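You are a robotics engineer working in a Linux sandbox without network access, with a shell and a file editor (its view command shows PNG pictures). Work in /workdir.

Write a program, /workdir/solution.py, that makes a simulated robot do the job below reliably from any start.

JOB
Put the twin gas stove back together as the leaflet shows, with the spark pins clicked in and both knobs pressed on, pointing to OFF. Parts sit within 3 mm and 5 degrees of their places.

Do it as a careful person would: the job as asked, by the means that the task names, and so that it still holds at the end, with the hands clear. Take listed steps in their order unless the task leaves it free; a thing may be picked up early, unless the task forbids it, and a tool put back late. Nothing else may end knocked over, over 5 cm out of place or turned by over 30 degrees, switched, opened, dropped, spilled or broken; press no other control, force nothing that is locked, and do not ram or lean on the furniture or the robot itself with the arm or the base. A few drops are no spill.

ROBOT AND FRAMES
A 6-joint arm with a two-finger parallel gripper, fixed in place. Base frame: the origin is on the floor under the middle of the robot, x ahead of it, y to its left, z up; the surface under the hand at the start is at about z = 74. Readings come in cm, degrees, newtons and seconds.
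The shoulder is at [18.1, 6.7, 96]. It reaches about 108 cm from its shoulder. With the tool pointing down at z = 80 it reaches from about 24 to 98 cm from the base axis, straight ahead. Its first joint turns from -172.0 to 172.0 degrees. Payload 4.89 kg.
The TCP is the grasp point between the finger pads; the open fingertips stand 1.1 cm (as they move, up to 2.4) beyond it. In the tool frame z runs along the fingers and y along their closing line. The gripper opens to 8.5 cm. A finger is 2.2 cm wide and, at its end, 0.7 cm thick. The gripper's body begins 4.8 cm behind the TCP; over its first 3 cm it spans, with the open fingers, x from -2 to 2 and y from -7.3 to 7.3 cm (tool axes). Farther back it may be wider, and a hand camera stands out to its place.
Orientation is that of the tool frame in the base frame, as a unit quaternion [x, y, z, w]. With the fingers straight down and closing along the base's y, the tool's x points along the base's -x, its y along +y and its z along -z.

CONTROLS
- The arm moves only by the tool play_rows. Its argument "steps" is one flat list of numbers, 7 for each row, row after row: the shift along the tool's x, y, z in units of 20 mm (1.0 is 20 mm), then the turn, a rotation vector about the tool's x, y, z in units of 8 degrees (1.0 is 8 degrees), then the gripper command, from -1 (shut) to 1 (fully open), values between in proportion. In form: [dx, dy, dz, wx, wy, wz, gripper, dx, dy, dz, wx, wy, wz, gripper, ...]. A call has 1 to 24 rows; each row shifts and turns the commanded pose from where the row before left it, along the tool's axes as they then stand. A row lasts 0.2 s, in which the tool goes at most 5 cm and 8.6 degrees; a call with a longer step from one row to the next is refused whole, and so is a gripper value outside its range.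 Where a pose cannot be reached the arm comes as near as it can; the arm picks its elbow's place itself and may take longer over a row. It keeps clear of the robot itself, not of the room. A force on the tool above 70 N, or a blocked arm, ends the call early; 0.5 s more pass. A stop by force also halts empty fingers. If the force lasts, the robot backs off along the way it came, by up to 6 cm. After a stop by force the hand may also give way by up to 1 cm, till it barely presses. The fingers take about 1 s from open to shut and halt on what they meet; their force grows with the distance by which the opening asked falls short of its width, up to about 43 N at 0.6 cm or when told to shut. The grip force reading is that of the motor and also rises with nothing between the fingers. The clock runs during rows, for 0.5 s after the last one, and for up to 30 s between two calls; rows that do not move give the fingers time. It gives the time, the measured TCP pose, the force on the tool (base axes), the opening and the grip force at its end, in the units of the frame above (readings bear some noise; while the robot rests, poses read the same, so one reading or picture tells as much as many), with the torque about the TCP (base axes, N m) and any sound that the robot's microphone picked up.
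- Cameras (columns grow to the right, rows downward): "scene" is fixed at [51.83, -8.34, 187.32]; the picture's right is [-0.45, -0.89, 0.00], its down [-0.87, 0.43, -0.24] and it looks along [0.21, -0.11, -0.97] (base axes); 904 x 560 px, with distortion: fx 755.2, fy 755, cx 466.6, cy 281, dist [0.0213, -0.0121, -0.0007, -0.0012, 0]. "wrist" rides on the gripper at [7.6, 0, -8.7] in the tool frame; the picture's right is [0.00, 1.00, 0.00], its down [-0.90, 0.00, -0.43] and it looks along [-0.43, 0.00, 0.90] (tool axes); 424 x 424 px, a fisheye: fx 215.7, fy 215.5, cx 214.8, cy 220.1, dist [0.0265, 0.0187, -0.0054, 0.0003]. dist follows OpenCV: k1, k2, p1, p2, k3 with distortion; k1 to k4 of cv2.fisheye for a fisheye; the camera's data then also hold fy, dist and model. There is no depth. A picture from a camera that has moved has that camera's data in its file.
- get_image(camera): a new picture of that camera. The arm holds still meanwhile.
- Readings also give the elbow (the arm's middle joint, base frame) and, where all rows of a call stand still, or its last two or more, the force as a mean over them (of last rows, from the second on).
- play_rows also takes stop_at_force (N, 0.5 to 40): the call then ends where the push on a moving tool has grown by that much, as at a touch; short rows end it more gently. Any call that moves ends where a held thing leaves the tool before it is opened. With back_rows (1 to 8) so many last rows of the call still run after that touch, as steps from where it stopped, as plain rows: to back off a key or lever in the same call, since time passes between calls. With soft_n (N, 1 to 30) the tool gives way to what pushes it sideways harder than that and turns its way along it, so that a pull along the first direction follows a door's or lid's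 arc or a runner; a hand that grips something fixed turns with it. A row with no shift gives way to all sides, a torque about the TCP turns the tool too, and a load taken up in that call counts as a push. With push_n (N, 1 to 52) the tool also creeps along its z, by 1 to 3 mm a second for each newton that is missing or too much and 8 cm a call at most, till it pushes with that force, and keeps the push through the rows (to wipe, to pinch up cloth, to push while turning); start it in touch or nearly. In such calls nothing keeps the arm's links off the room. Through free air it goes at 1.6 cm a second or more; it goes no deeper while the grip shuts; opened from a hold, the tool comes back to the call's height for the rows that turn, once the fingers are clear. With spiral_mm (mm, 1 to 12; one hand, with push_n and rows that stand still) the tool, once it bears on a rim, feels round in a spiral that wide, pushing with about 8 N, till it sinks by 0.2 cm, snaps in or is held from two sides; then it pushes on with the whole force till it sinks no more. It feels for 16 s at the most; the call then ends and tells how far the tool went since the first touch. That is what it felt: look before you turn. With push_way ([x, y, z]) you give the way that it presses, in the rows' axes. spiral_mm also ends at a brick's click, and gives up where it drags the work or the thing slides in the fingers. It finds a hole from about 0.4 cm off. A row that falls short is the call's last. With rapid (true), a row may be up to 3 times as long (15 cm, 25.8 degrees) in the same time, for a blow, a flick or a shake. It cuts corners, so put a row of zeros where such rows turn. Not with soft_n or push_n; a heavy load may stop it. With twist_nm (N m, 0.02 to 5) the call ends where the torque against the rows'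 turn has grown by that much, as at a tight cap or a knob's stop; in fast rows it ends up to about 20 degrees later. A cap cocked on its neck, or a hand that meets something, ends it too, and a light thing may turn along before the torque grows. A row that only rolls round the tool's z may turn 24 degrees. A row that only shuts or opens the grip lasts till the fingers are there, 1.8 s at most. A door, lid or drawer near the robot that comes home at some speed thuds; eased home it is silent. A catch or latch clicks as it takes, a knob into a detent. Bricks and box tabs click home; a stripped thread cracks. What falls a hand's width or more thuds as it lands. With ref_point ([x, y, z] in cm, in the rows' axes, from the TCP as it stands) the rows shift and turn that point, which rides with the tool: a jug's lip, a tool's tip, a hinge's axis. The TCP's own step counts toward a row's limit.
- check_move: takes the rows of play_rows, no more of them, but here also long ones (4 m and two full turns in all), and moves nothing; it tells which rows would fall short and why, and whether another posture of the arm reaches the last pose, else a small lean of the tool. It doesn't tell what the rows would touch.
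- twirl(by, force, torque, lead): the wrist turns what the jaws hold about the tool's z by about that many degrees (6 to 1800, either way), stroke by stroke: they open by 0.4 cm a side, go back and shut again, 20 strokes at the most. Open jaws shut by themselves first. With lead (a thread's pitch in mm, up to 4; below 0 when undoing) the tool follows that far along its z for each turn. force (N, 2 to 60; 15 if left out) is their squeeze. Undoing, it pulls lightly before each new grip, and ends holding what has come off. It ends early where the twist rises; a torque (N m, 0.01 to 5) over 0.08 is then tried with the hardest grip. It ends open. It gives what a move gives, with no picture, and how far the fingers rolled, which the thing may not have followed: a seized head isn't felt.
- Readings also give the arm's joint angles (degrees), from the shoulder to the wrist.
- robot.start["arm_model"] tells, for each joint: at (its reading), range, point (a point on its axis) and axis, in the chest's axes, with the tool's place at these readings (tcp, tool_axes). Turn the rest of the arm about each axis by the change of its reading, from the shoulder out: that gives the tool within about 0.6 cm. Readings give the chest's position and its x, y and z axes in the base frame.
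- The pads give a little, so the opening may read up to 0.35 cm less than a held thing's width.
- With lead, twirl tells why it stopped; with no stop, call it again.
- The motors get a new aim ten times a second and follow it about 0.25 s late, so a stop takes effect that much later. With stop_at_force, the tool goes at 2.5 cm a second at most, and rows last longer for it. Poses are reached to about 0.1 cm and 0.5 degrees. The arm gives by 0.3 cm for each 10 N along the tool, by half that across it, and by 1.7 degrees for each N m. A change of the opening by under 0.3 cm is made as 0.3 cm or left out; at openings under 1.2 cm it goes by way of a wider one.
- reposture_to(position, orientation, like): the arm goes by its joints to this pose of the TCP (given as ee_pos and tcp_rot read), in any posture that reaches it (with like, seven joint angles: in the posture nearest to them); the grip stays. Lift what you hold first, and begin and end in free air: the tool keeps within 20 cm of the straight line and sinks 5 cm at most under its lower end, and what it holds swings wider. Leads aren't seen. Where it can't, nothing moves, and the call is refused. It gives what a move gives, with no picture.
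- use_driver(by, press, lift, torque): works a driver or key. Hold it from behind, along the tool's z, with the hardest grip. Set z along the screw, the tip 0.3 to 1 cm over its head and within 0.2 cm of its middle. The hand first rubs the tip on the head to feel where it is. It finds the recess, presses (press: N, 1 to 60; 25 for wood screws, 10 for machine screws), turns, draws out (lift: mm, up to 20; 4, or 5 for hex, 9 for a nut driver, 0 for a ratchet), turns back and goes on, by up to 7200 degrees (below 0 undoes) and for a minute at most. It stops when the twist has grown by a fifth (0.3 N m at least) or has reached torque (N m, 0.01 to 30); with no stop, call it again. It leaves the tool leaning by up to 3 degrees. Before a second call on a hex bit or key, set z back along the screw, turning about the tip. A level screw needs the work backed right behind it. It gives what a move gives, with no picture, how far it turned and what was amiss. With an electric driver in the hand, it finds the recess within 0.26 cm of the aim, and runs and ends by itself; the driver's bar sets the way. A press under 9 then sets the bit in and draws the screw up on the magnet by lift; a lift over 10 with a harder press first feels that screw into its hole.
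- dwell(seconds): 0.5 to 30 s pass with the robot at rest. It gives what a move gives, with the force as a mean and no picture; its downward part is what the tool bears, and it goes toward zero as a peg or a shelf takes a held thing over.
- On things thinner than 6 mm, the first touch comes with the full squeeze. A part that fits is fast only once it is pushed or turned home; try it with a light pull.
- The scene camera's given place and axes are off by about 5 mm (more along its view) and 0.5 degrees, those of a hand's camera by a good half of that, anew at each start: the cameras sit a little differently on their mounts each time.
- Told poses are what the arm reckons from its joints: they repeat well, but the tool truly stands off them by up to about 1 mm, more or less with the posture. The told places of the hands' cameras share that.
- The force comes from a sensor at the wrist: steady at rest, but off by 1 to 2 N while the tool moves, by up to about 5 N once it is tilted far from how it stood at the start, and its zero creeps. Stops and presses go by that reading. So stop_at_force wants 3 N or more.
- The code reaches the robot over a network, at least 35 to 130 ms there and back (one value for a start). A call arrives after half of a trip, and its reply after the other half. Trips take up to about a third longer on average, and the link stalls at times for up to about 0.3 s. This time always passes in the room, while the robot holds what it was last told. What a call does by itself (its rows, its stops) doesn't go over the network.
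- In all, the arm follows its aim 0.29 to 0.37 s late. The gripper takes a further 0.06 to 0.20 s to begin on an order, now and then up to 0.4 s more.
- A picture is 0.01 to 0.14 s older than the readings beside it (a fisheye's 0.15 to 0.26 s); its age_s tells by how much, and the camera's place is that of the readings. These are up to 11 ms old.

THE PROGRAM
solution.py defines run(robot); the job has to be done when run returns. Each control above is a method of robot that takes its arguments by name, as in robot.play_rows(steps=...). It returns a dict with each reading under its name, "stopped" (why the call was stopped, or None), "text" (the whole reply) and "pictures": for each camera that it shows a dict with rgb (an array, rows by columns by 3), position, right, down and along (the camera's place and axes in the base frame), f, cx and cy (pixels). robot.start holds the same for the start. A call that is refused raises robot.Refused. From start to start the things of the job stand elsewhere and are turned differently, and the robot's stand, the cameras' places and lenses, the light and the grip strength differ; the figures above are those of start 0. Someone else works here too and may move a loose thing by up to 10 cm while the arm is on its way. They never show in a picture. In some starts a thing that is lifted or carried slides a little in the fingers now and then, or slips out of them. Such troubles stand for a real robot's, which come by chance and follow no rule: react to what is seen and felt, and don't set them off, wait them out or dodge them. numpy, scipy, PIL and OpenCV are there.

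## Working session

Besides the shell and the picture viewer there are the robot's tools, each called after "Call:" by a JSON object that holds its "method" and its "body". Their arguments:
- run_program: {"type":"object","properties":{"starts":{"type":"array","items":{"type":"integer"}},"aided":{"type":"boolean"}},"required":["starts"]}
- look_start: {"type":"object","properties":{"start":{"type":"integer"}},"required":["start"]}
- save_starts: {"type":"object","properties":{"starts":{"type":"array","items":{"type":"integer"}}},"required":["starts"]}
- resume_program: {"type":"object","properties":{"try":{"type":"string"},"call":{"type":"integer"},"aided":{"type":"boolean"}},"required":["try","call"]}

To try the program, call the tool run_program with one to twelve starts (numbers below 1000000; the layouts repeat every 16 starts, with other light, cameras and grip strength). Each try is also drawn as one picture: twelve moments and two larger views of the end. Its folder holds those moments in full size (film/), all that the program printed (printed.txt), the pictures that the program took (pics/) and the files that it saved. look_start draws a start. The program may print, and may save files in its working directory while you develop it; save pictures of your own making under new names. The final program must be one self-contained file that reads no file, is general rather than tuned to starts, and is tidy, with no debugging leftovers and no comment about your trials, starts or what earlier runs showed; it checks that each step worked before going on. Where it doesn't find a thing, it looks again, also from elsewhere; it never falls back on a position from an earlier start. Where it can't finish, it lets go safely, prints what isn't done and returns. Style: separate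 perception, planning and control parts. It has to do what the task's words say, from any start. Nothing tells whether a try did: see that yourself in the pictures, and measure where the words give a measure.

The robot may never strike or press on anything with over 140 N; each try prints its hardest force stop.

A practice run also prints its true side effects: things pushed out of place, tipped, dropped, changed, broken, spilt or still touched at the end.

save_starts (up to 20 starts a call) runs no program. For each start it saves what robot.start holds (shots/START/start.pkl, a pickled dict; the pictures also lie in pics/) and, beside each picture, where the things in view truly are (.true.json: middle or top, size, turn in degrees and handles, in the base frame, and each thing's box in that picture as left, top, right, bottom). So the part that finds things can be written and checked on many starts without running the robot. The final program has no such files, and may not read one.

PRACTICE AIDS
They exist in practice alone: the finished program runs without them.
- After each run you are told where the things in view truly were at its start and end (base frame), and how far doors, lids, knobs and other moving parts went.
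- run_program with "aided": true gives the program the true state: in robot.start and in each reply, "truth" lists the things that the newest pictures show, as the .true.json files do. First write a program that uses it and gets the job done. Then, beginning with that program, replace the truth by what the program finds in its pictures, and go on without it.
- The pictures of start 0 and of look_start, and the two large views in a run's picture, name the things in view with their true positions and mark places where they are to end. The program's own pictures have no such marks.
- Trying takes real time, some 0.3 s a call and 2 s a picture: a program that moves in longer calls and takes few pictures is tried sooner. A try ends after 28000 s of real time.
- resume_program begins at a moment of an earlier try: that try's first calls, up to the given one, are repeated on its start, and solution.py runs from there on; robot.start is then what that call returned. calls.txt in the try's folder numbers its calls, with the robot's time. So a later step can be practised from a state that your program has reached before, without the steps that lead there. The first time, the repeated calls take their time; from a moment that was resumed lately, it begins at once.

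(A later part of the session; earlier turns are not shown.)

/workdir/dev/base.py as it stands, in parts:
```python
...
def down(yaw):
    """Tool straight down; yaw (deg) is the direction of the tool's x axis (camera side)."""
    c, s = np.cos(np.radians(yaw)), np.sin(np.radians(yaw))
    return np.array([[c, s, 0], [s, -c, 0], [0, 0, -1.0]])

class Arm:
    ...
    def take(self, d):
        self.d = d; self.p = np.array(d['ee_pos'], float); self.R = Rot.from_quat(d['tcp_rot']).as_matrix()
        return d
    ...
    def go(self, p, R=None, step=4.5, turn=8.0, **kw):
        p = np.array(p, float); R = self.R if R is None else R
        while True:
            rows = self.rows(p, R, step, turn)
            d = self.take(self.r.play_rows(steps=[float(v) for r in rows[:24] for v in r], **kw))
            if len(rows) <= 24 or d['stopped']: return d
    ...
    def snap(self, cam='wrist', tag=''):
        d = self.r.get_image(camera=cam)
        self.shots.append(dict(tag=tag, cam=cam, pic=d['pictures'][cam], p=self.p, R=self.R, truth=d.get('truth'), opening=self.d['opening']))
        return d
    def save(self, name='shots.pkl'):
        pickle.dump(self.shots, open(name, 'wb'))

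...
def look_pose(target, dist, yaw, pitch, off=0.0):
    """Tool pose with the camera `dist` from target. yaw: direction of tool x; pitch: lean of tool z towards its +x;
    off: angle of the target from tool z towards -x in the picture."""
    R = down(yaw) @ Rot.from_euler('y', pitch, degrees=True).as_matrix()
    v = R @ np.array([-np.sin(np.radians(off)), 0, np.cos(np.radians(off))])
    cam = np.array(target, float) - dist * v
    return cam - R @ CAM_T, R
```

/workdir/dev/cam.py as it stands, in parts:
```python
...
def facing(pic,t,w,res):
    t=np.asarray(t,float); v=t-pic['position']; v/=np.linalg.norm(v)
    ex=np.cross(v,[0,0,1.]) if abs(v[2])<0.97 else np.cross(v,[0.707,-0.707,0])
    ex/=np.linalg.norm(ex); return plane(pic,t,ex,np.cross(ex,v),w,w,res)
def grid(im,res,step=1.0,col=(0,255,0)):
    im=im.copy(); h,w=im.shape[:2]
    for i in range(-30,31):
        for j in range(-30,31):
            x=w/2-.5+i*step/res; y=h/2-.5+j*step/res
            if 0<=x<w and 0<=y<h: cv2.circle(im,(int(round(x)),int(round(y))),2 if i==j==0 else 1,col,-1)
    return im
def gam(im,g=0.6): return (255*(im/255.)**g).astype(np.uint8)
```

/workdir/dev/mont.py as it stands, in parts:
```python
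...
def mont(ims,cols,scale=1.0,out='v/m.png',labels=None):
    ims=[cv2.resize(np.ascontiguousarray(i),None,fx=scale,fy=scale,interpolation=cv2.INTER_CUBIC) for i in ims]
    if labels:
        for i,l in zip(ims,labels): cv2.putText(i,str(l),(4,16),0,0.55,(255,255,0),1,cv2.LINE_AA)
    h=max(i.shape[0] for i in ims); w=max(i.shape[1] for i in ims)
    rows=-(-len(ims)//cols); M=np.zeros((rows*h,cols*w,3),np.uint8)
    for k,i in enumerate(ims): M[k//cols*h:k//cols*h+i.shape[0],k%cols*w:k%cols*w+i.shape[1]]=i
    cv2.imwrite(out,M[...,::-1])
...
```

Call:
{"method": "run_program", "body": {"starts": [0]}}

```text
start 0: the program ran to its end; ended at 52 s after 70 calls; force stops 0; side effects: none; picture: runs/005_start0/film.png
truly, at the start (base frame, cm): drip dish middle [101.5, 10.0, 75.7], turned -141.0 degrees; large burner cup middle [92.3, -5.3, 76.5], turned -135.0 degrees; large flame ring middle [87.2, 4.0, 75.9], turned 149.0 degrees; large burner top middle [80.4, -2.9, 75.9], turned -54.0 degrees; pan support middle [113.2, -9.0, 78.2], turned 97.0 degrees; drip dish middle [44.5, -46.9, 75.7], turned -37.0 degrees; small burner cup middle [58.7, -41.0, 76.5], turned -135.0 degrees; small flame ring middle [51.0, -30.2, 75.9], turned 71.0 degrees; small burner top middle [66.3, -13.9, 75.9], turned 46.0 degrees; pan support middle [59.5, -56.0, 78.2], turned -135.0 degrees; spark pin middle [71.9, -16.5, 77.0], turned -135.0 degrees; stove knob middle [72.6, -9.0, 76.2], turned 100.0 degrees; spark pin middle [68.8, -19.6, 77.0], turned -135.0 degrees; stove knob middle [65.2, -22.5, 76.2], turned 42.0 degrees
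truly, at the end (base frame, cm): drip dish middle [101.5, 10.0, 75.7], turned -141.0 degrees; large burner cup middle [92.3, -5.3, 76.5], turned -135.0 degrees; large flame ring middle [87.2, 4.0, 75.9], turned 149.0 degrees; large burner top middle [80.4, -2.9, 75.9], turned -54.0 degrees; pan support middle [113.2, -9.0, 78.2], turned 97.0 degrees; drip dish middle [44.5, -46.9, 75.7], turned -37.0 degrees; small burner cup middle [58.7, -41.0, 76.5], turned -135.0 degrees; small flame ring middle [51.0, -30.2, 75.9], turned 71.0 degrees; small burner top middle [66.3, -13.9, 75.9], turned 46.0 degrees; pan support middle [59.5, -56.0, 78.2], turned -135.0 degrees; stove knob middle [72.6, -9.0, 76.2], turned 100.0 degrees; stove knob middle [65.2, -22.5, 76.2], turned 42.0 degrees; twin stove middle [82.0, -30.4, 78.7], turned -135.0 degrees; gas stove board middle [78.1, -25.8, 75.2], turned -135.0 degrees
9, 23.4, 0.0, 82.8, 106.3, 90.2, 18.1]
   cam [ 64.17 -12.   108.5 ] [ 0.305 -0.307 -0.901] [ 7.609 -0.069 -8.626] [-0.432  0.     0.902] [0.001 1.    0.   ]
-4s [72.47, -20.18, 99.85] [0.383, 0.924, -0.001, 0.0] [-0.8, 0.2, -0.1] 8.53 34.5 [-28.0, 28.2, 0.0, 75.7, 103.9, 90.2, 17.1]
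   cam [ 67.03 -14.83 108.45] [ 0.304 -0.307 -0.902] [ 7.623 -0.083 -8.606] [-0.431  0.     0.902] [0.001 1.    0.   ]
+4s [69.65, -17.32, 99.83] [0.383, 0.924, -0.001, 0.0] [-0.1, -0.7, 0.5] 8.53 36.3 [-26.9, 23.5, 0.0, 82.7, 106.3, 90.2, 18.1]
   cam [ 64.22 -11.98 108.43] [ 0.305 -0.307 -0.901] [ 7.609 -0.083 -8.606] [-0.432  0.     0.902] [0.001 1.    0.   ]
-4s [72.46, -20.13, 99.84] [0.383, 0.924, -0.001, 0.0] [-0.4, -0.1, 0.0] 8.53 38.1 [-27.9, 28.2, 0.0, 75.7, 103.9, 90.2, 17.1]
   cam [ 67.03 -14.81 108.47] [ 0.305 -0.307 -0.901] [ 7.595 -0.097 -8.636] [-0.432  0.     0.902] [0.001 1.    0.   ]
would fall short: row 1 (row 1: joint 3 at its end (1 is at the shoulder); short by 19.7 cm and 0.0 degrees; no clear posture reaches the last pose from here)
{'stopped': None, 'text': 'every row is in reach', 'every row is in reach': '', 'pictures': {}}
grip 8.5 [72.45, -20.12, 99.84] [0.383, 0.924, -0.001, 0.0] [-0.3, 0.0, 0.1] 8.53 39.2 [-27.9, 28.2, 0.0, 75.7, 103.9, 90.2, 17.1]
0.1
grip 7 [72.45, -20.12, 99.84] [0.383, 0.924, -0.001, 0.0] [-0.3, -0.2, 0.1] 7.05 40.6 [-27.9, 28.2, 0.0, 75.7, 103.9, 90.2, 17.1]
0.1
grip 6 [72.45, -20.12, 99.84] [0.383, 0.924, -0.001, 0.0] [-0.4, -0.3, 0.1] 6.05 42.1 [-27.9, 28.2, 0.0, 75.7, 103.9, 90.2, 17.1]
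0.1
grip 5 [72.45, -20.12, 99.84] [0.383, 0.924, -0.001, 0.0] [-0.3, -0.1, -0.2] 5.05 43.5 [-27.9, 28.2, 0.0, 75.7, 103.9, 90.2, 17.1]
0.1
grip 4 [72.45, -20.12, 99.84] [0.383, 0.924, -0.001, 0.0] [-0.2, -0.2, -0.1] 4.05 44.9 [-27.9, 28.2, 0.0, 75.7, 103.9, 90.2, 17.1]
0.1
grip 3 [72.45, -20.12, 99.84] [0.383, 0.924, -0.001, 0.0] [-0.3, -0.2, -0.1] 3.05 46.3 [-27.9, 28.2, 0.0, 75.7, 103.9, 90.2, 17.1]
0.0
grip 2 [72.45, -20.12, 99.84] [0.383, 0.924, -0.001, 0.0] [-0.2, 0.0, 0.1] 2.05 47.8 [-27.9, 28.2, 0.0, 75.7, 103.9, 90.2, 17.1]
0.1
grip 1.2 [72.45, -20.12, 99.84] [0.383, 0.924, -0.001, 0.0] [-0.1, -0.2, 0.0] 1.19 49.0 [-27.9, 28.2, 0.0, 75.7, 103.9, 90.2, 17.1]
0.1
grip 0.8 [72.45, -20.12, 99.84] [0.383, 0.924, -0.001, 0.0] [-0.4, -0.1, -0.1] 0.84 50.2 [-27.9, 28.2, 0.0, 75.7, 103.9, 90.2, 17.1]
0.1
grip 0 [72.45, -20.12, 99.84] [0.383, 0.924, -0.001, 0.0] [-0.3, -0.2, -0.1] 0.0 51.4 [-27.9, 28.2, 0.0, 75.7, 103.9, 90.2, 17.1]
34.8
```

```bash
cd /workdir; cat runs/005_start0/printed.txt | cut -c1-250
```

```text
go [72.5, -20.14, 99.95] [0.384, 0.924, -0.002, 0.0] [0.1, -0.3, 0.7] 8.53 2.7 [-27.9, 28.2, 0.0, 75.5, 103.7, 90.2, 17.2]
   cam [ 67.1  -14.78 108.55] [ 0.304 -0.308 -0.902] [ 7.595 -0.078 -8.611] [-0.431  0.002  0.902] [ 0.002  1.    -0.001]
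   cam [ 67.08 -14.8  108.55] [ 0.304 -0.307 -0.902] [ 7.595 -0.106 -8.611] [-0.431  0.002  0.902] [ 0.002  1.    -0.001]
dwell [72.47, -20.16, 99.95] [0.383, 0.924, -0.001, 0.0] [-0.1, -0.1, 0.4] 8.53 4.0 [-27.9, 28.2, 0.0, 75.6, 103.8, 90.2, 17.1]
   cam [ 67.07 -14.81 108.55] [ 0.305 -0.307 -0.901] [ 7.595 -0.055 -8.606] [-0.432 -0.     0.902] [0.001 1.    0.   ]
dwell [72.47, -20.16, 99.95] [0.383, 0.924, -0.001, 0.0] [-0.1, 0.0, 0.3] 8.53 5.7 [-27.9, 28.2, 0.0, 75.6, 103.8, 90.2, 17.1]
zero [72.47, -20.16, 99.95] [0.383, 0.924, -0.001, 0.0] [-0.5, 0.0, 0.3] 8.53 6.6 [-27.9, 28.2, 0.0, 75.6, 103.8, 90.2, 17.1]
zero [72.47, -20.16, 99.95] [0.383, 0.924, -0.001, 0.0] [-0.3, 0.0, 0.5] 8.53 7.5 [-27.9, 28.2, 0.0, 75.6, 103.8, 90.2, 17.1]
zero [72.47, -20.16, 99.95] [0.383, 0.924, -0.001, 0.0] [0.0, -0.2, 0.7] 8.53 8.4 [-27.9, 28.2, 0.0, 75.6, 103.8, 90.2, 17.1]
zero [72.47, -20.16, 99.95] [0.383, 0.924, -0.001, 0.0] [-0.1, 0.1, 0.5] 8.53 9.3 [-27.9, 28.2, 0.0, 75.6, 103.8, 90.2, 17.1]
   cam [ 67.07 -14.81 108.55] [ 0.305 -0.307 -0.902] [ 7.595 -0.055 -8.606] [-0.432 -0.     0.902] [0.001 1.    0.   ]
0.2mm [72.47, -20.16, 99.95] [0.383, 0.924, -0.001, 0.0] [-0.1, 0.2, 0.4] 8.53 10.3 [-27.9, 28.2, 0.0, 75.6, 103.8, 90.2, 17.1]
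0.2mm [72.47, -20.16, 99.95] [0.383, 0.924, -0.001, 0.0] [-0.4, -0.3, 0.5] 8.53 11.2 [-27.9, 28.2, 0.0, 75.6, 103.8, 90.2, 17.1]
0.2mm [72.47, -20.16, 99.95] [0.383, 0.924, -0.001, 0.0] [-0.3, -0.1, 0.4] 8.53 12.1 [-27.9, 28.2, 0.0, 75.6, 103.8, 90.2, 17.1]
0.2mm [72.47, -20.16, 99.95] [0.383, 0.924, -0.001, 0.0] [-0.2, -0.2, 0.4] 8.53 13.0 [-27.9, 28.2, 0.0, 75.6, 103.8, 90.2, 17.1]
0.2mm [72.47, -20.16, 99.95] [0.383, 0.924, -0.001, 0.0] [0.0, -0.2, 0.8] 8.53 13.9 [-27.9, 28.2, 0.0, 75.6, 103.8, 90.2, 17.1]
0.2mm [72.47, -20.15, 99.84] [0.383, 0.924, -0.001, 0.0] [-0.3, -0.3, -0.1] 8.53 14.8 [-27.9, 28.2, 0.0, 75.7, 103.9, 90.2, 17.1]
   cam [ 67.07 -14.81 108.46] [ 0.304 -0.307 -0.902] [ 7.588 -0.062 -8.626] [-0.432 -0.     0.902] [0.001 1.    0.   ]
+4 [69.66, -17.31, 99.84] [0.383, 0.924, -0.002, 0.001] [-0.4, -0.6, 0.4] 8.53 15.8 [-26.8, 23.5, 0.0, 82.8, 106.4, 90.2, 18.2]
   cam [ 64.23 -11.94 108.46] [ 0.305 -0.308 -0.901] [ 7.608 -0.071 -8.646] [-0.43   0.001  0.903] [ 0.001  1.    -0.001]
dw [69.58, -17.33, 99.88] [0.383, 0.924, -0.001, 0.0] [-0.3, -0.1, 0.3] 8.53 17.0 [-26.9, 23.4, 0.0, 82.8, 106.3, 90.2, 18.1]
-4 [72.43, -20.16, 99.85] [0.383, 0.924, -0.001, 0.0] [0.3, -0.7, 0.1] 8.53 17.9 [-28.0, 28.2, 0.0, 75.7, 103.8, 90.1, 17.0]
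   cam [ 67.03 -14.84 108.45] [ 0.303 -0.306 -0.902] [ 7.574 -0.076 -8.606] [-0.43  -0.     0.903] [0.001 1.    0.001]
dw [72.4, -20.14, 99.85] [0.383, 0.924, -0.001, 0.0] [-0.3, -0.3, 0.2] 8.53 19.1 [-27.9, 28.1, 0.0, 75.8, 104.0, 90.2, 17.1]
+4 [69.56, -17.35, 99.84] [0.383, 0.924, -0.002, 0.001] [-0.3, 0.3, 0.2] 8.53 19.9 [-26.9, 23.4, 0.0, 83.0, 106.5, 90.2, 18.1]
   cam [ 64.15 -11.97 108.42] [ 0.306 -0.308 -0.901] [ 7.601 -0.05  -8.606] [-0.431  0.001  0.902] [ 0.001  1.    -0.001]
dw [69.56, -17.38, 99.86] [0.383, 0.924, -0.001, 0.0] [0.3, -0.2, 0.3] 8.53 21.1 [-26.9, 23.4, 0.0, 82.8, 106.3, 90.2, 18.1]
-4 [72.47, -20.18, 99.87] [0.383, 0.924, -0.001, 0.0] [0.3, -0.2, -0.2] 8.53 22.0 [-28.0, 28.2, 0.0, 75.6, 103.8, 90.1, 17.0]
   cam [ 67.04 -14.86 108.46] [ 0.304 -0.306 -0.902] [ 7.595 -0.097 -8.596] [-0.431 -0.     0.903] [0.001 1.    0.   ]
dw [72.45, -20.18, 99.85] [0.383, 0.924, -0.001, 0.0] [0.0, 0.1, 0.0] 8.53 23.2 [-28.0, 28.2, 0.0, 75.7, 104.0, 90.2, 17.0]
+4 [69.6, -17.33, 99.84] [0.383, 0.924, -0.002, 0.001] [-0.3, -0.3, 0.4] 8.53 24.1 [-26.9, 23.4, 0.0, 82.9, 106.4, 90.2, 18.1]
   cam [ 64.18 -11.99 108.49] [ 0.305 -0.308 -0.901] [ 7.579 -0.086 -8.675] [-0.431  0.001  0.902] [ 0.001  1.    -0.001]
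dw [69.61, -17.36, 99.85] [0.383, 0.924, -0.001, 0.0] [0.0, -0.2, 0.3] 8.53 25.2 [-27.0, 23.5, 0.0, 82.7, 106.2, 90.2, 18.1]
-4 [72.43, -20.19, 99.89] [0.383, 0.924, -0.001, 0.0] [0.2, 0.8, 0.0] 8.53 26.1 [-28.0, 28.2, 0.0, 75.6, 103.8, 90.1, 17.0]
   cam [ 67.03 -14.84 108.47] [ 0.304 -0.306 -0.902] [ 7.595 -0.055 -8.586] [-0.431  0.     0.903] [0.001 1.    0.   ]
dw [72.42, -20.18, 99.85] [0.383, 0.924, -0.001, 0.0] [0.0, 0.2, 0.5] 8.53 27.3 [-28.0, 28.2, 0.0, 75.8, 104.0, 90.2, 17.0]
+4s [69.65, -17.31, 99.83] [0.383, 0.924, -0.001, 0.0] [-0.1, -0.5, 0.1] 8.53 29.0 [-26.9, 23.5, 0.0, 82.8, 106.3, 90.2, 18.1]
   cam [ 64.22 -11.97 108.42] [ 0.305 -0.307 -0.901] [ 7.609 -0.083 -8.596] [-0.432  0.     0.902] [0.001 1.    0.   ]
-4s [72.46, -20.14, 99.85] [0.383, 0.924, -0.001, 0.0] [-0.4, 0.1, 0.0] 8.53 30.8 [-27.9, 28.2, 0.0, 75.6, 103.9, 90.2, 17.1]
   cam [ 67.05 -14.79 108.49] [ 0.305 -0.307 -0.902] [ 7.602 -0.062 -8.646] [-0.432 -0.     0.902] [0.001 1.    0.   ]
+4s [69.59, -17.35, 99.88] [0.383, 0.924, -0.001, 0.0] [0.5, 0.0, 0.1] 8.53 32.7 [-26.9, 23.4, 0.0, 82.8, 106.3, 90.2, 18.1]
   cam [ 64.17 -12.   108.5 ] [ 0.305 -0.307 -0.901] [ 7.609 -0.069 -8.626] [-0.432  0.     0.902] [0.001 1.    0.   ]
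-4s [72.47, -20.18, 99.85] [0.383, 0.924, -0.001, 0.0] [-0.8, 0.2, -0.1] 8.53 34.5 [-28.0, 28.2, 0.0, 75.7, 103.9, 90.2, 17.1]
   cam [ 67.03 -14.83 108.45] [ 0.304 -0.307 -0.902] [ 7.623 -0.083 -8.606] [-0.431  0.     0.902] [0.001 1.    0.   ]
+4s [69.65, -17.32, 99.83] [0.383, 0.924, -0.001, 0.0] [-0.1, -0.7, 0.5] 8.53 36.3 [-26.9, 23.5, 0.0, 82.7, 106.3, 90.2, 18.1]
   cam [ 64.22 -11.98 108.43] [ 0.305 -0.307 -0.901] [ 7.609 -0.083 -8.606] [-0.432  0.     0.902] [0.001 1.    0.   ]
-4s [72.46, -20.13, 99.84] [0.383, 0.924, -0.001, 0.0] [-0.4, -0.1, 0.0] 8.53 38.1 [-27.9, 28.2, 0.0, 75.7, 103.9, 90.2, 17.1]
   cam [ 67.03 -14.81 108.47] [ 0.305 -0.307 -0.901] [ 7.595 -0.097 -8.636] [-0.432  0.     0.902] [0.001 1.    0.   ]
would fall short: row 1 (row 1: joint 3 at its end (1 is at the shoulder); short by 19.7 cm and 0.0 degrees; no clear posture reaches the last pose from here)
{'stopped': None, 'text': 'every row is in reach', 'every row is in reach': '', 'pictures': {}}
grip 8.5 [72.45, -20.12, 99.84] [0.383, 0.924, -0.001, 0.0] [-0.3, 0.0, 0.1] 8.53 39.2 [-27.9, 28.2, 0.0, 75.7, 103.9, 90.2, 17.1]
0.1
grip 7 [72.45, -20.12, 99.84] [0.383, 0.924, -0.001, 0.0] [-0.3, -0.2, 0.1] 7.05 40.6 [-27.9, 28.2, 0.0, 75.7, 103.9, 90.2, 17.1]
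0.1
grip 6 [72.45, -20.12, 99.84] [0.383, 0.924, -0.001, 0.0] [-0.4, -0.3, 0.1] 6.05 42.1 [-27.9, 28.2, 0.0, 75.7, 103.9, 90.2, 17.1]
0.1
grip 5 [72.45, -20.12, 99.84] [0.383, 0.924, -0.001, 0.0] [-0.3, -0.1, -0.2] 5.05 43.5 [-27.9, 28.2, 0.0, 75.7, 103.9, 90.2, 17.1]
0.1
grip 4 [72.45, -20.12, 99.84] [0.383, 0.924, -0.001, 0.0] [-0.2, -0.2, -0.1] 4.05 44.9 [-27.9, 28.2, 0.0, 75.7, 103.9, 90.2, 17.1]
0.1
grip 3 [72.45, -20.12, 99.84] [0.383, 0.924, -0.001, 0.0] [-0.3, -0.2, -0.1] 3.05 46.3 [-27.9, 28.2, 0.0, 75.7, 103.9, 90.2, 17.1]
0.0
grip 2 [72.45, -20.12, 99.84] [0.383, 0.924, -0.001, 0.0] [-0.2, 0.0, 0.1] 2.05 47.8 [-27.9, 28.2, 0.0, 75.7, 103.9, 90.2, 17.1]
0.1
grip 1.2 [72.45, -20.12, 99.84] [0.383, 0.924, -0.001, 0.0] [-0.1, -0.2, 0.0] 1.19 49.0 [-27.9, 28.2, 0.0, 75.7, 103.9, 90.2, 17.1]
0.1
grip 0.8 [72.45, -20.12, 99.84] [0.383, 0.924, -0.001, 0.0] [-0.4, -0.1, -0.1] 0.84 50.2 [-27.9, 28.2, 0.0, 75.7, 103.9, 90.2, 17.1]
0.1
grip 0 [72.45, -20.12, 99.84] [0.383, 0.924, -0.001, 0.0] [-0.3, -0.2, -0.1] 0.0 51.4 [-27.9, 28.2, 0.0, 75.7, 103.9, 90.2, 17.1]
34.8
```

```bash
cd /workdir; cat > dev/e4.py <<'EOF'
def run(robot):
    a = Arm(robot)
    ex = np.array([-1,-1,0])/2**.5; ey = np.array([1,-1,0])/2**.5
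    C = np.array([56.9,-18.7,0]); S = C+6*ey
    a.go(C+[0,0,108]-8*ey, down(135))
    def look(t, dist, yaw, pitch, off, tag, lift=2, roll=0):
        p, R = look_pose(t, dist, yaw, pitch, off)
        hz = max(p[2], a.p[2], 90)+lift
        a.go([a.p[0],a.p[1],hz]); a.go([p[0],p[1],hz], R); d=a.go(p, R); a.take(robot.dwell(seconds=0.5))
        print(tag, p, a.p-p, d['stopped'], a.d['joint angles'], a.d['ee_pos'], a.d['tcp_rot']); a.snap(tag=tag); a.shots[-1]['q']=a.d['joint angles']
    for yaw,pitch in [(135,0),(45,0),(-10,0),(90,-30),(135,-35),(180,-30),(225,0),(280,0),(135,20)]:
        look(S+[0,0,80.5], 24, yaw, pitch, 10, f'stove {yaw} {pitch}')
    for sx in (-1,1):
        for yaw,pitch in [(45,0),(135,0),(135,-30),(135,-55),(225,0),(200,-30)]:
            look(S+ex*11*sx+ey*3+[0,0,80.5], 14, yaw, pitch, 5, f'burner {sx} {yaw} {pitch}')
    for yaw,pitch in [(135,-10),(135,-45),(135,-75),(80,-30),(190,-30)]:
        look(S-ey*8+[0,0,81], 13, yaw, pitch, 5, f'spindle {yaw} {pitch}')
    for yaw,pitch in [(135,0),(135,-30),(135,-60),(180,-50),(225,0),(225,-40)]:
        look([38.3,-48.9,78.2], 19, yaw, pitch, 5, f'support {yaw} {pitch}')
    a.save()
EOF
cat dev/base.py dev/e4.py > solution.py
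```

```text
(no output)
```

Call:
{"method": "run_program", "body": {"starts": [10], "aided": true}}

```text
start 10: the program ran to its end; ended at 172 s after 161 calls; force stops 0; side effects: none; picture: runs/006_start10/film.png
truly, at the start (base frame, cm): drip dish middle [77.5, 21.3, 75.6], turned 172.0 degrees; large burner cup middle [74.0, 3.7, 76.5], turned -37.0 degrees; large flame ring middle [69.0, 10.9, 75.9], turned -138.0 degrees; large burner top middle [60.5, -0.4, 75.9], turned -135.0 degrees; pan support middle [93.5, -0.5, 78.1], turned -105.0 degrees; drip dish middle [19.8, -37.5, 75.7], turned 168.0 degrees; small burner cup middle [37.5, -33.9, 76.5], turned -135.0 degrees; small flame ring middle [29.6, -22.7, 75.9], turned -89.0 degrees; small burner top middle [34.9, -26.8, 75.9], turned -42.0 degrees; pan support middle [38.3, -48.9, 78.2], turned -135.0 degrees; spark pin middle [50.7, -9.4, 77.0], turned -135.0 degrees; stove knob middle [75.8, -4.0, 76.2], turned 122.0 degrees; spark pin middle [47.6, -12.5, 77.0], turned -135.0 degrees; stove knob middle [45.1, -6.8, 76.2], turned 8.0 degrees; twin stove middle [60.8, -23.3, 78.7], turned -135.0 degrees; gas stove board middle [56.9, -18.7, 75.2], turned -135.0 degrees
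truly, at the end (base frame, cm): drip dish middle [77.5, 21.3, 75.6], turned 172.0 degrees; large burner cup middle [74.0, 3.7, 76.5], turned -37.0 degrees; large flame ring middle [69.0, 10.9, 75.9], turned -138.0 degrees; large burner top middle [60.5, -0.4, 75.9], turned -135.0 degrees; pan support middle [93.5, -0.5, 78.1], turned -105.0 degrees; drip dish middle [19.8, -37.5, 75.7], turned 168.0 degrees; small burner cup middle [37.5, -33.9, 76.5], turned -135.0 degrees; small flame ring middle [29.6, -22.7, 75.9], turned -89.0 degrees; small burner top middle [34.9, -26.8, 75.9], turned -42.0 degrees; pan support middle [38.3, -48.9, 78.2], turned -135.0 degrees; spark pin middle [50.7, -9.4, 77.0], turned -135.0 degrees; stove knob middle [75.8, -4.0, 76.2], turned 122.0 degrees; spark pin middle [47.6, -12.5, 77.0], turned -135.0 degrees; stove knob middle [45.1, -6.8, 76.2], turned 8.0 degrees; gas stove leaflet middle [74.1, -47.2, 87.3], turned -144.0 degrees; twin stove middle [60.8, -23.3, 78.7], turned -135.0 degrees
r 1 135 -30 [ 57.538 -34.894  88.234] [-0.008 -0.036  0.066] None [-46.9, 22.1, 0.0, 120.1, 171.9, 89.1, -1.9] [57.53, -34.93, 88.3] [0.369, 0.893, -0.099, 0.236]
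burner 1 135 -55 [ 55.034 -32.391  88.735] [-0.014  0.021  0.035] None [-47.5, 31.0, 0.0, 134.9, 221.0, 87.8, -1.4] [55.02, -32.37, 88.77] [0.339, 0.819, -0.176, 0.428]
burner 1 225 0 [ 59.997 -28.331  85.747] [-0.027 -0.029 -0.007] None [-40.4, 26.1, 0.0, 102.1, 128.2, 90.1, -85.1] [59.97, -28.36, 85.74] [-0.38, 0.925, 0.0, -0.001]
burner 1 200 -30 [ 58.213 -31.85   88.234] [ 0.077 -0.02  -0.074] None [-55.7, 21.3, 0.0, 114.1, 143.4, 60.8, -73.4] [58.29, -31.87, 88.16] [-0.166, 0.951, 0.047, 0.256]
spindle 135 -10 [ 59.467 -21.267  86.309] [-0.077 -0.023 -0.099] None [-34.5, 19.7, 0.0, 115.1, 144.4, 91.6, 10.4] [59.39, -21.29, 86.21] [0.382, 0.92, -0.031, 0.08]
spindle 135 -45 [ 56.594 -18.394  88.578] [-0.004  0.034 -0.028] None [-29.3, 21.7, 0.0, 137.8, 203.3, 101.2, 11.2] [56.59, -18.36, 88.55] [0.353, 0.854, -0.148, 0.352]
spindle 135 -75 [ 53.766 -15.566  88.347] [-0.076  0.036  0.033] None [-23.5, 49.4, 0.0, 140.6, 264.0, 110.8, 5.9] [53.69, -15.53, 88.38] [0.305, 0.733, -0.233, 0.562]
spindle 80 -30 [ 54.882 -20.708  87.915] [ 0.018 -0.012  0.005] None [-24.9, 18.6, 0.0, 118.7, 145.5, 118.8, 73.0] [54.9, -20.72, 87.92] [0.741, 0.621, -0.198, 0.164]
spindle 190 -30 [ 58.908 -16.682  87.915] [ 0.002  0.072 -0.015] None [-42.0, 14.3, 0.0, 129.5, 163.0, 66.4, -48.1] [58.91, -16.61, 87.9] [-0.085, 0.962, 0.027, 0.258]
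support 135 0 [ 42.503 -53.103  88.428] [0.007 0.003 0.042] None [-67.4, 28.0, 0.0, 94.1, 121.9, 90.2, -22.1] [42.51, -53.1, 88.47] [0.385, 0.923, 0.0, -0.002]
support 135 -30 [ 38.324 -48.924  90.029] [-0.024  0.034 -0.009] None [-76.3, 15.3, 0.0, 125.7, 167.1, 74.7, -27.6] [38.3, -48.89, 90.02] [0.37, 0.892, -0.096, 0.24]
support 135 -60 [ 34.138 -44.738  88.462] [0.022 0.008 0.018] None [-90.2, 32.0, 0.0, 146.5, 229.1, 52.0, -26.8] [34.16, -44.73, 88.48] [0.33, 0.801, -0.19, 0.462]
support 180 -50 [ 34.286 -48.9    89.328] [-0.036  0.01  -0.018] None [-94.4, 18.6, 0.0, 122.5, 135.4, 39.9, -97.2] [34.25, -48.89, 89.31] [-0.001, 0.905, 0.002, 0.425]
support 225 0 [ 42.503 -44.697  88.428] [-0.063  0.067 -0.028] None [-64.1, 20.1, 0.0, 106.3, 126.2, 90.2, -109.0] [42.44, -44.63, 88.4] [-0.382, 0.924, 0.002, -0.002]
support 225 -40 [ 36.871 -50.329  89.856] [ 0.009  0.029 -0.046] None [-84.0, 29.0, 0.0, 91.8, 92.8, 60.1, -136.7] [36.88, -50.3, 89.81] [-0.359, 0.868, 0.132, 0.316]
```

```bash
cd /workdir; cat > /tmp/t.py <<'EOF'
import sys; sys.path.insert(0,'dev')
from cam import *; from mont import mont; import pickle
S=pickle.load(open('runs/006_start10/shots.pkl','rb'))
ex = np.array([-1,-1,0])/2**.5; ey = np.array([1,-1,0])/2**.5
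C=np.array([56.9,-18.7,0])+6*ey
ims=[grid(gam(facing(S[i]['pic'],C+ex*11*sx+ey*4+[0,0,81],11,11/480),0.8),11/480) for i,sx in [(11,-1),(12,-1),(17,1),(18,1)]]
ims+=[grid(gam(facing(S[i]['pic'],C+ex*3.5-ey*8+[0,0,81],5,5/480),0.8),5/480) for i in (22,23)]
ims+=[grid(gam(facing(S[i]['pic'],[38.3,-48.9,78.2],18,18/480),0.6),18/480) for i in range(26,32)]
mont(ims,4,1,'v/a.png')
EOF
python3 /tmp/t.py
```

```text
(no output)
```

View /workdir/v/a.png

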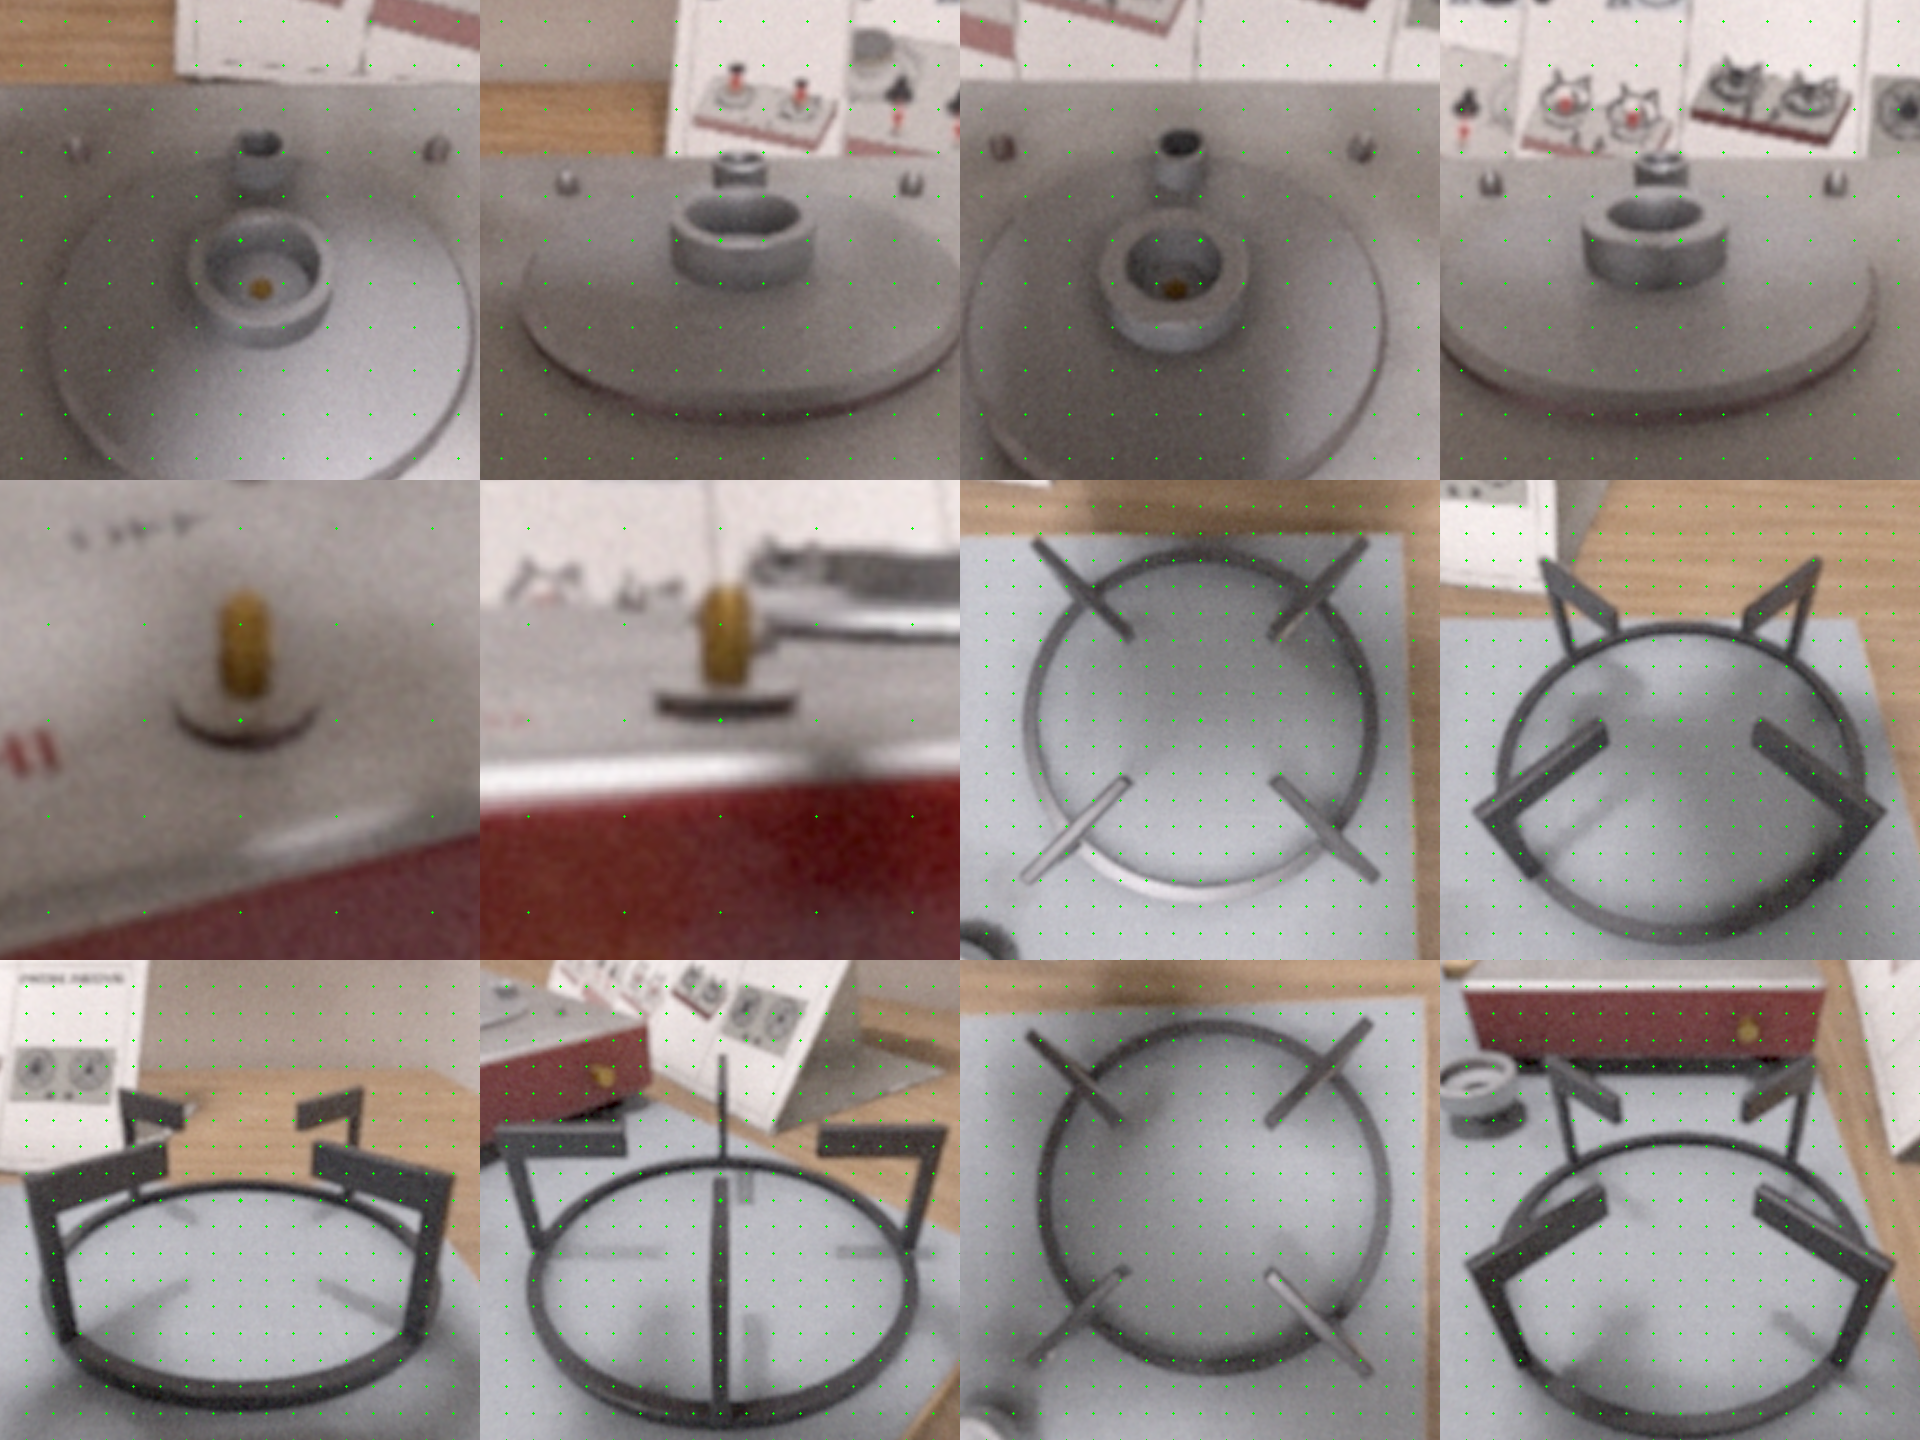

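```bash
cd /workdir; cat > /tmp/t.py <<'EOF'
import pickle, numpy as np
from scipy.spatial.transform import Rotation as Rot
np.set_printoptions(precision=3, suppress=True, linewidth=160)
S=pickle.load(open('runs/006_start10/shots.pkl','rb'))
A0=None
for s in S:
    p=s['pic']; A=s['R'].T@np.array([p['right'],p['down'],p['along']]).T
    if A0 is None: A0=A
    d=s['R'].T@(p['position']-s['p'])
    print(f"{s['tag']:22s}",d, s['R']@(d-[7.6,0,-8.65]), Rot.from_matrix(A@A0.T).as_rotvec(degrees=True), s['q'])
print(A0)
EOF
python3 /tmp/t.py
```

```text
stove 135 0            [ 7.56  -0.066 -8.622] [-0.018 -0.075 -0.028] [ 0. -0.  0.] [-36.1, 21.4, 0.0, 92.7, 114.5, 90.0, 8.8]
stove 45 0             [ 7.584  0.108 -8.628] [ 0.064 -0.088 -0.022] [ 0.082 -0.06  -0.052] [-38.8, 16.1, 0.0, 99.9, 115.8, 90.4, 96.7]
stove -10 0            [ 7.679  0.08  -8.628] [ 0.063 -0.093 -0.022] [-0.047 -0.082 -0.1  ] [-37.1, 13.2, 0.0, 103.6, 117.0, 90.0, 153.1]
stove 90 -30           [ 7.6    0.005 -8.569] [ 0.004 -0.04  -0.07 ] [-0.011 -0.063 -0.068] [-20.5, 16.4, 0.0, 108.8, 136.5, 117.9, 66.6]
stove 135 -35          [ 7.59  -0.067 -8.571] [-0.01  -0.085 -0.06 ] [-0.006 -0.068 -0.083] [-31.0, 7.5, 0.0, 130.6, 172.1, 97.7, 11.7]
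stove 180 -30          [ 7.654 -0.105 -8.627] [-0.036 -0.105 -0.046] [-0.023 -0.104 -0.114] [-48.1, 5.2, 0.0, 125.9, 152.1, 68.5, -44.0]
stove 225 0            [ 7.723 -0.089 -8.648] [-0.024 -0.149 -0.002] [ 0.034  0.002 -0.052] [-32.4, 19.4, 0.0, 95.3, 114.4, 89.8, -77.2]
stove 280 0            [ 7.706  0.023 -8.608] [-0.005 -0.109 -0.041] [-0.015  0.027  0.05 ] [-32.9, 15.3, 0.0, 100.9, 116.3, 90.4, -132.5]
stove 135 20           [ 7.514 -0.025 -8.668] [ 0.044 -0.079 -0.013] [ 0.05   0.071 -0.01 ] [-37.7, 39.0, 0.0, 65.0, 84.1, 87.5, 7.2]
burner -1 45 0         [ 7.548  0.091 -8.646] [ 0.028 -0.101 -0.004] [ 0.008 -0.07  -0.086] [-31.9, 29.7, 0.0, 96.1, 125.8, 89.8, 102.9]
burner -1 135 0        [ 7.589 -0.046 -8.601] [-0.024 -0.04  -0.049] [ 0.093 -0.02   0.028] [-28.1, 39.6, 0.0, 79.1, 119.0, 89.8, 16.8]
burner -1 135 -30      [ 7.613 -0.061 -8.578] [-0.026 -0.06  -0.069] [-0.02   0.006 -0.068] [-23.3, 30.9, 0.0, 104.9, 164.1, 100.9, 18.9]
burner -1 135 -55      [ 7.629 -0.059 -8.576] [-0.011 -0.072 -0.066] [ 0.02  -0.024 -0.034] [-18.7, 36.7, 0.0, 117.2, 205.7, 111.1, 15.6]
burner -1 225 0        [ 7.708 -0.061 -8.63 ] [-0.033 -0.119 -0.02 ] [ 0.044 -0.012 -0.105] [-21.4, 37.2, 0.0, 83.4, 120.6, 90.0, -66.6]
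burner -1 200 -30      [ 7.688 -0.116 -8.617] [-0.015 -0.13  -0.072] [-0.01  -0.063 -0.031] [-32.8, 29.2, 0.0, 104.8, 153.3, 66.4, -49.0]
burner 1 45 0          [ 7.569  0.113 -8.627] [ 0.058 -0.102 -0.022] [ 0.115 -0.009 -0.006] [-53.0, 23.2, 0.0, 106.7, 130.0, 89.9, 82.1]
burner 1 135 0         [ 7.533 -0.058 -8.627] [ 0.007 -0.088 -0.023] [-0.035  0.022  0.031] [-46.5, 31.2, 0.0, 93.6, 124.9, 89.7, -1.4]
burner 1 135 -30       [ 7.596 -0.055 -8.608] [-0.022 -0.056 -0.034] [ 0.02  -0.011 -0.151] [-46.9, 22.1, 0.0, 120.1, 171.9, 89.1, -1.9]
burner 1 135 -55       [ 7.623 -0.07  -8.599] [-0.029 -0.07  -0.048] [ 0.074 -0.002 -0.034] [-47.5, 31.0, 0.0, 134.9, 221.0, 87.8, -1.4]
burner 1 225 0         [ 7.652 -0.08  -8.626] [ 0.019 -0.094 -0.024] [ 0.121 -0.036 -0.098] [-40.4, 26.1, 0.0, 102.1, 128.2, 90.1, -85.1]
burner 1 200 -30       [ 7.677 -0.076 -8.652] [-0.037 -0.094 -0.037] [ 0.045 -0.007 -0.035] [-55.7, 21.3, 0.0, 114.1, 143.4, 60.8, -73.4]
spindle 135 -10        [ 7.549 -0.032 -8.648] [ 0.013 -0.058  0.007] [ 0.093 -0.005 -0.089] [-34.5, 19.7, 0.0, 115.1, 144.4, 91.6, 10.4]
spindle 135 -45        [ 7.616 -0.091 -8.606] [-0.051 -0.079 -0.042] [-0.005 -0.077 -0.021] [-29.3, 21.7, 0.0, 137.8, 203.3, 101.2, 11.2]
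spindle 135 -75        [ 7.685 -0.044 -8.578] [ 0.003 -0.065 -0.101] [ 0.054 -0.093 -0.071] [-23.5, 49.4, 0.0, 140.6, 264.0, 110.8, 5.9]
spindle 80 -30         [ 7.561  0.011 -8.556] [-0.003 -0.082 -0.062] [-0.039 -0.088 -0.086] [-24.9, 18.6, 0.0, 118.7, 145.5, 118.8, 73.0]
spindle 190 -30        [ 7.661 -0.057 -8.641] [-0.037 -0.064 -0.038] [ 0.054 -0.056 -0.144] [-42.0, 14.3, 0.0, 129.5, 163.0, 66.4, -48.1]
support 135 0          [ 7.52  -0.072 -8.632] [ 0.005 -0.107 -0.018] [ 0.037 -0.028 -0.039] [-67.4, 28.0, 0.0, 94.1, 121.9, 90.2, -22.1]
support 135 -30        [ 7.573 -0.026 -8.581] [ 0.023 -0.059 -0.047] [ 0.088 -0.102 -0.02 ] [-76.3, 15.3, 0.0, 125.7, 167.1, 74.7, -27.6]
support 135 -60        [ 7.654 -0.061 -8.553] [-0.002 -0.084 -0.095] [ 0.161 -0.107 -0.052] [-90.2, 32.0, 0.0, 146.5, 229.1, 52.0, -26.8]
support 180 -50        [ 7.648 -0.101 -8.637] [-0.02  -0.1   -0.046] [ 0.059 -0.015 -0.088] [-94.4, 18.6, 0.0, 122.5, 135.4, 39.9, -97.2]
support 225 0          [ 7.698 -0.093 -8.624] [-0.004 -0.134 -0.026] [ 0.065 -0.008 -0.001] [-64.1, 20.1, 0.0, 106.3, 126.2, 90.2, -109.0]
support 225 -40        [ 7.697 -0.084 -8.668] [-0.001 -0.119 -0.049] [-0.043 -0.048 -0.116] [-84.0, 29.0, 0.0, 91.8, 92.8, 60.1, -136.7]
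[[-0.001 -0.903 -0.43 ]
 [ 1.    -0.001 -0.   ]
 [-0.    -0.43   0.903]]
```

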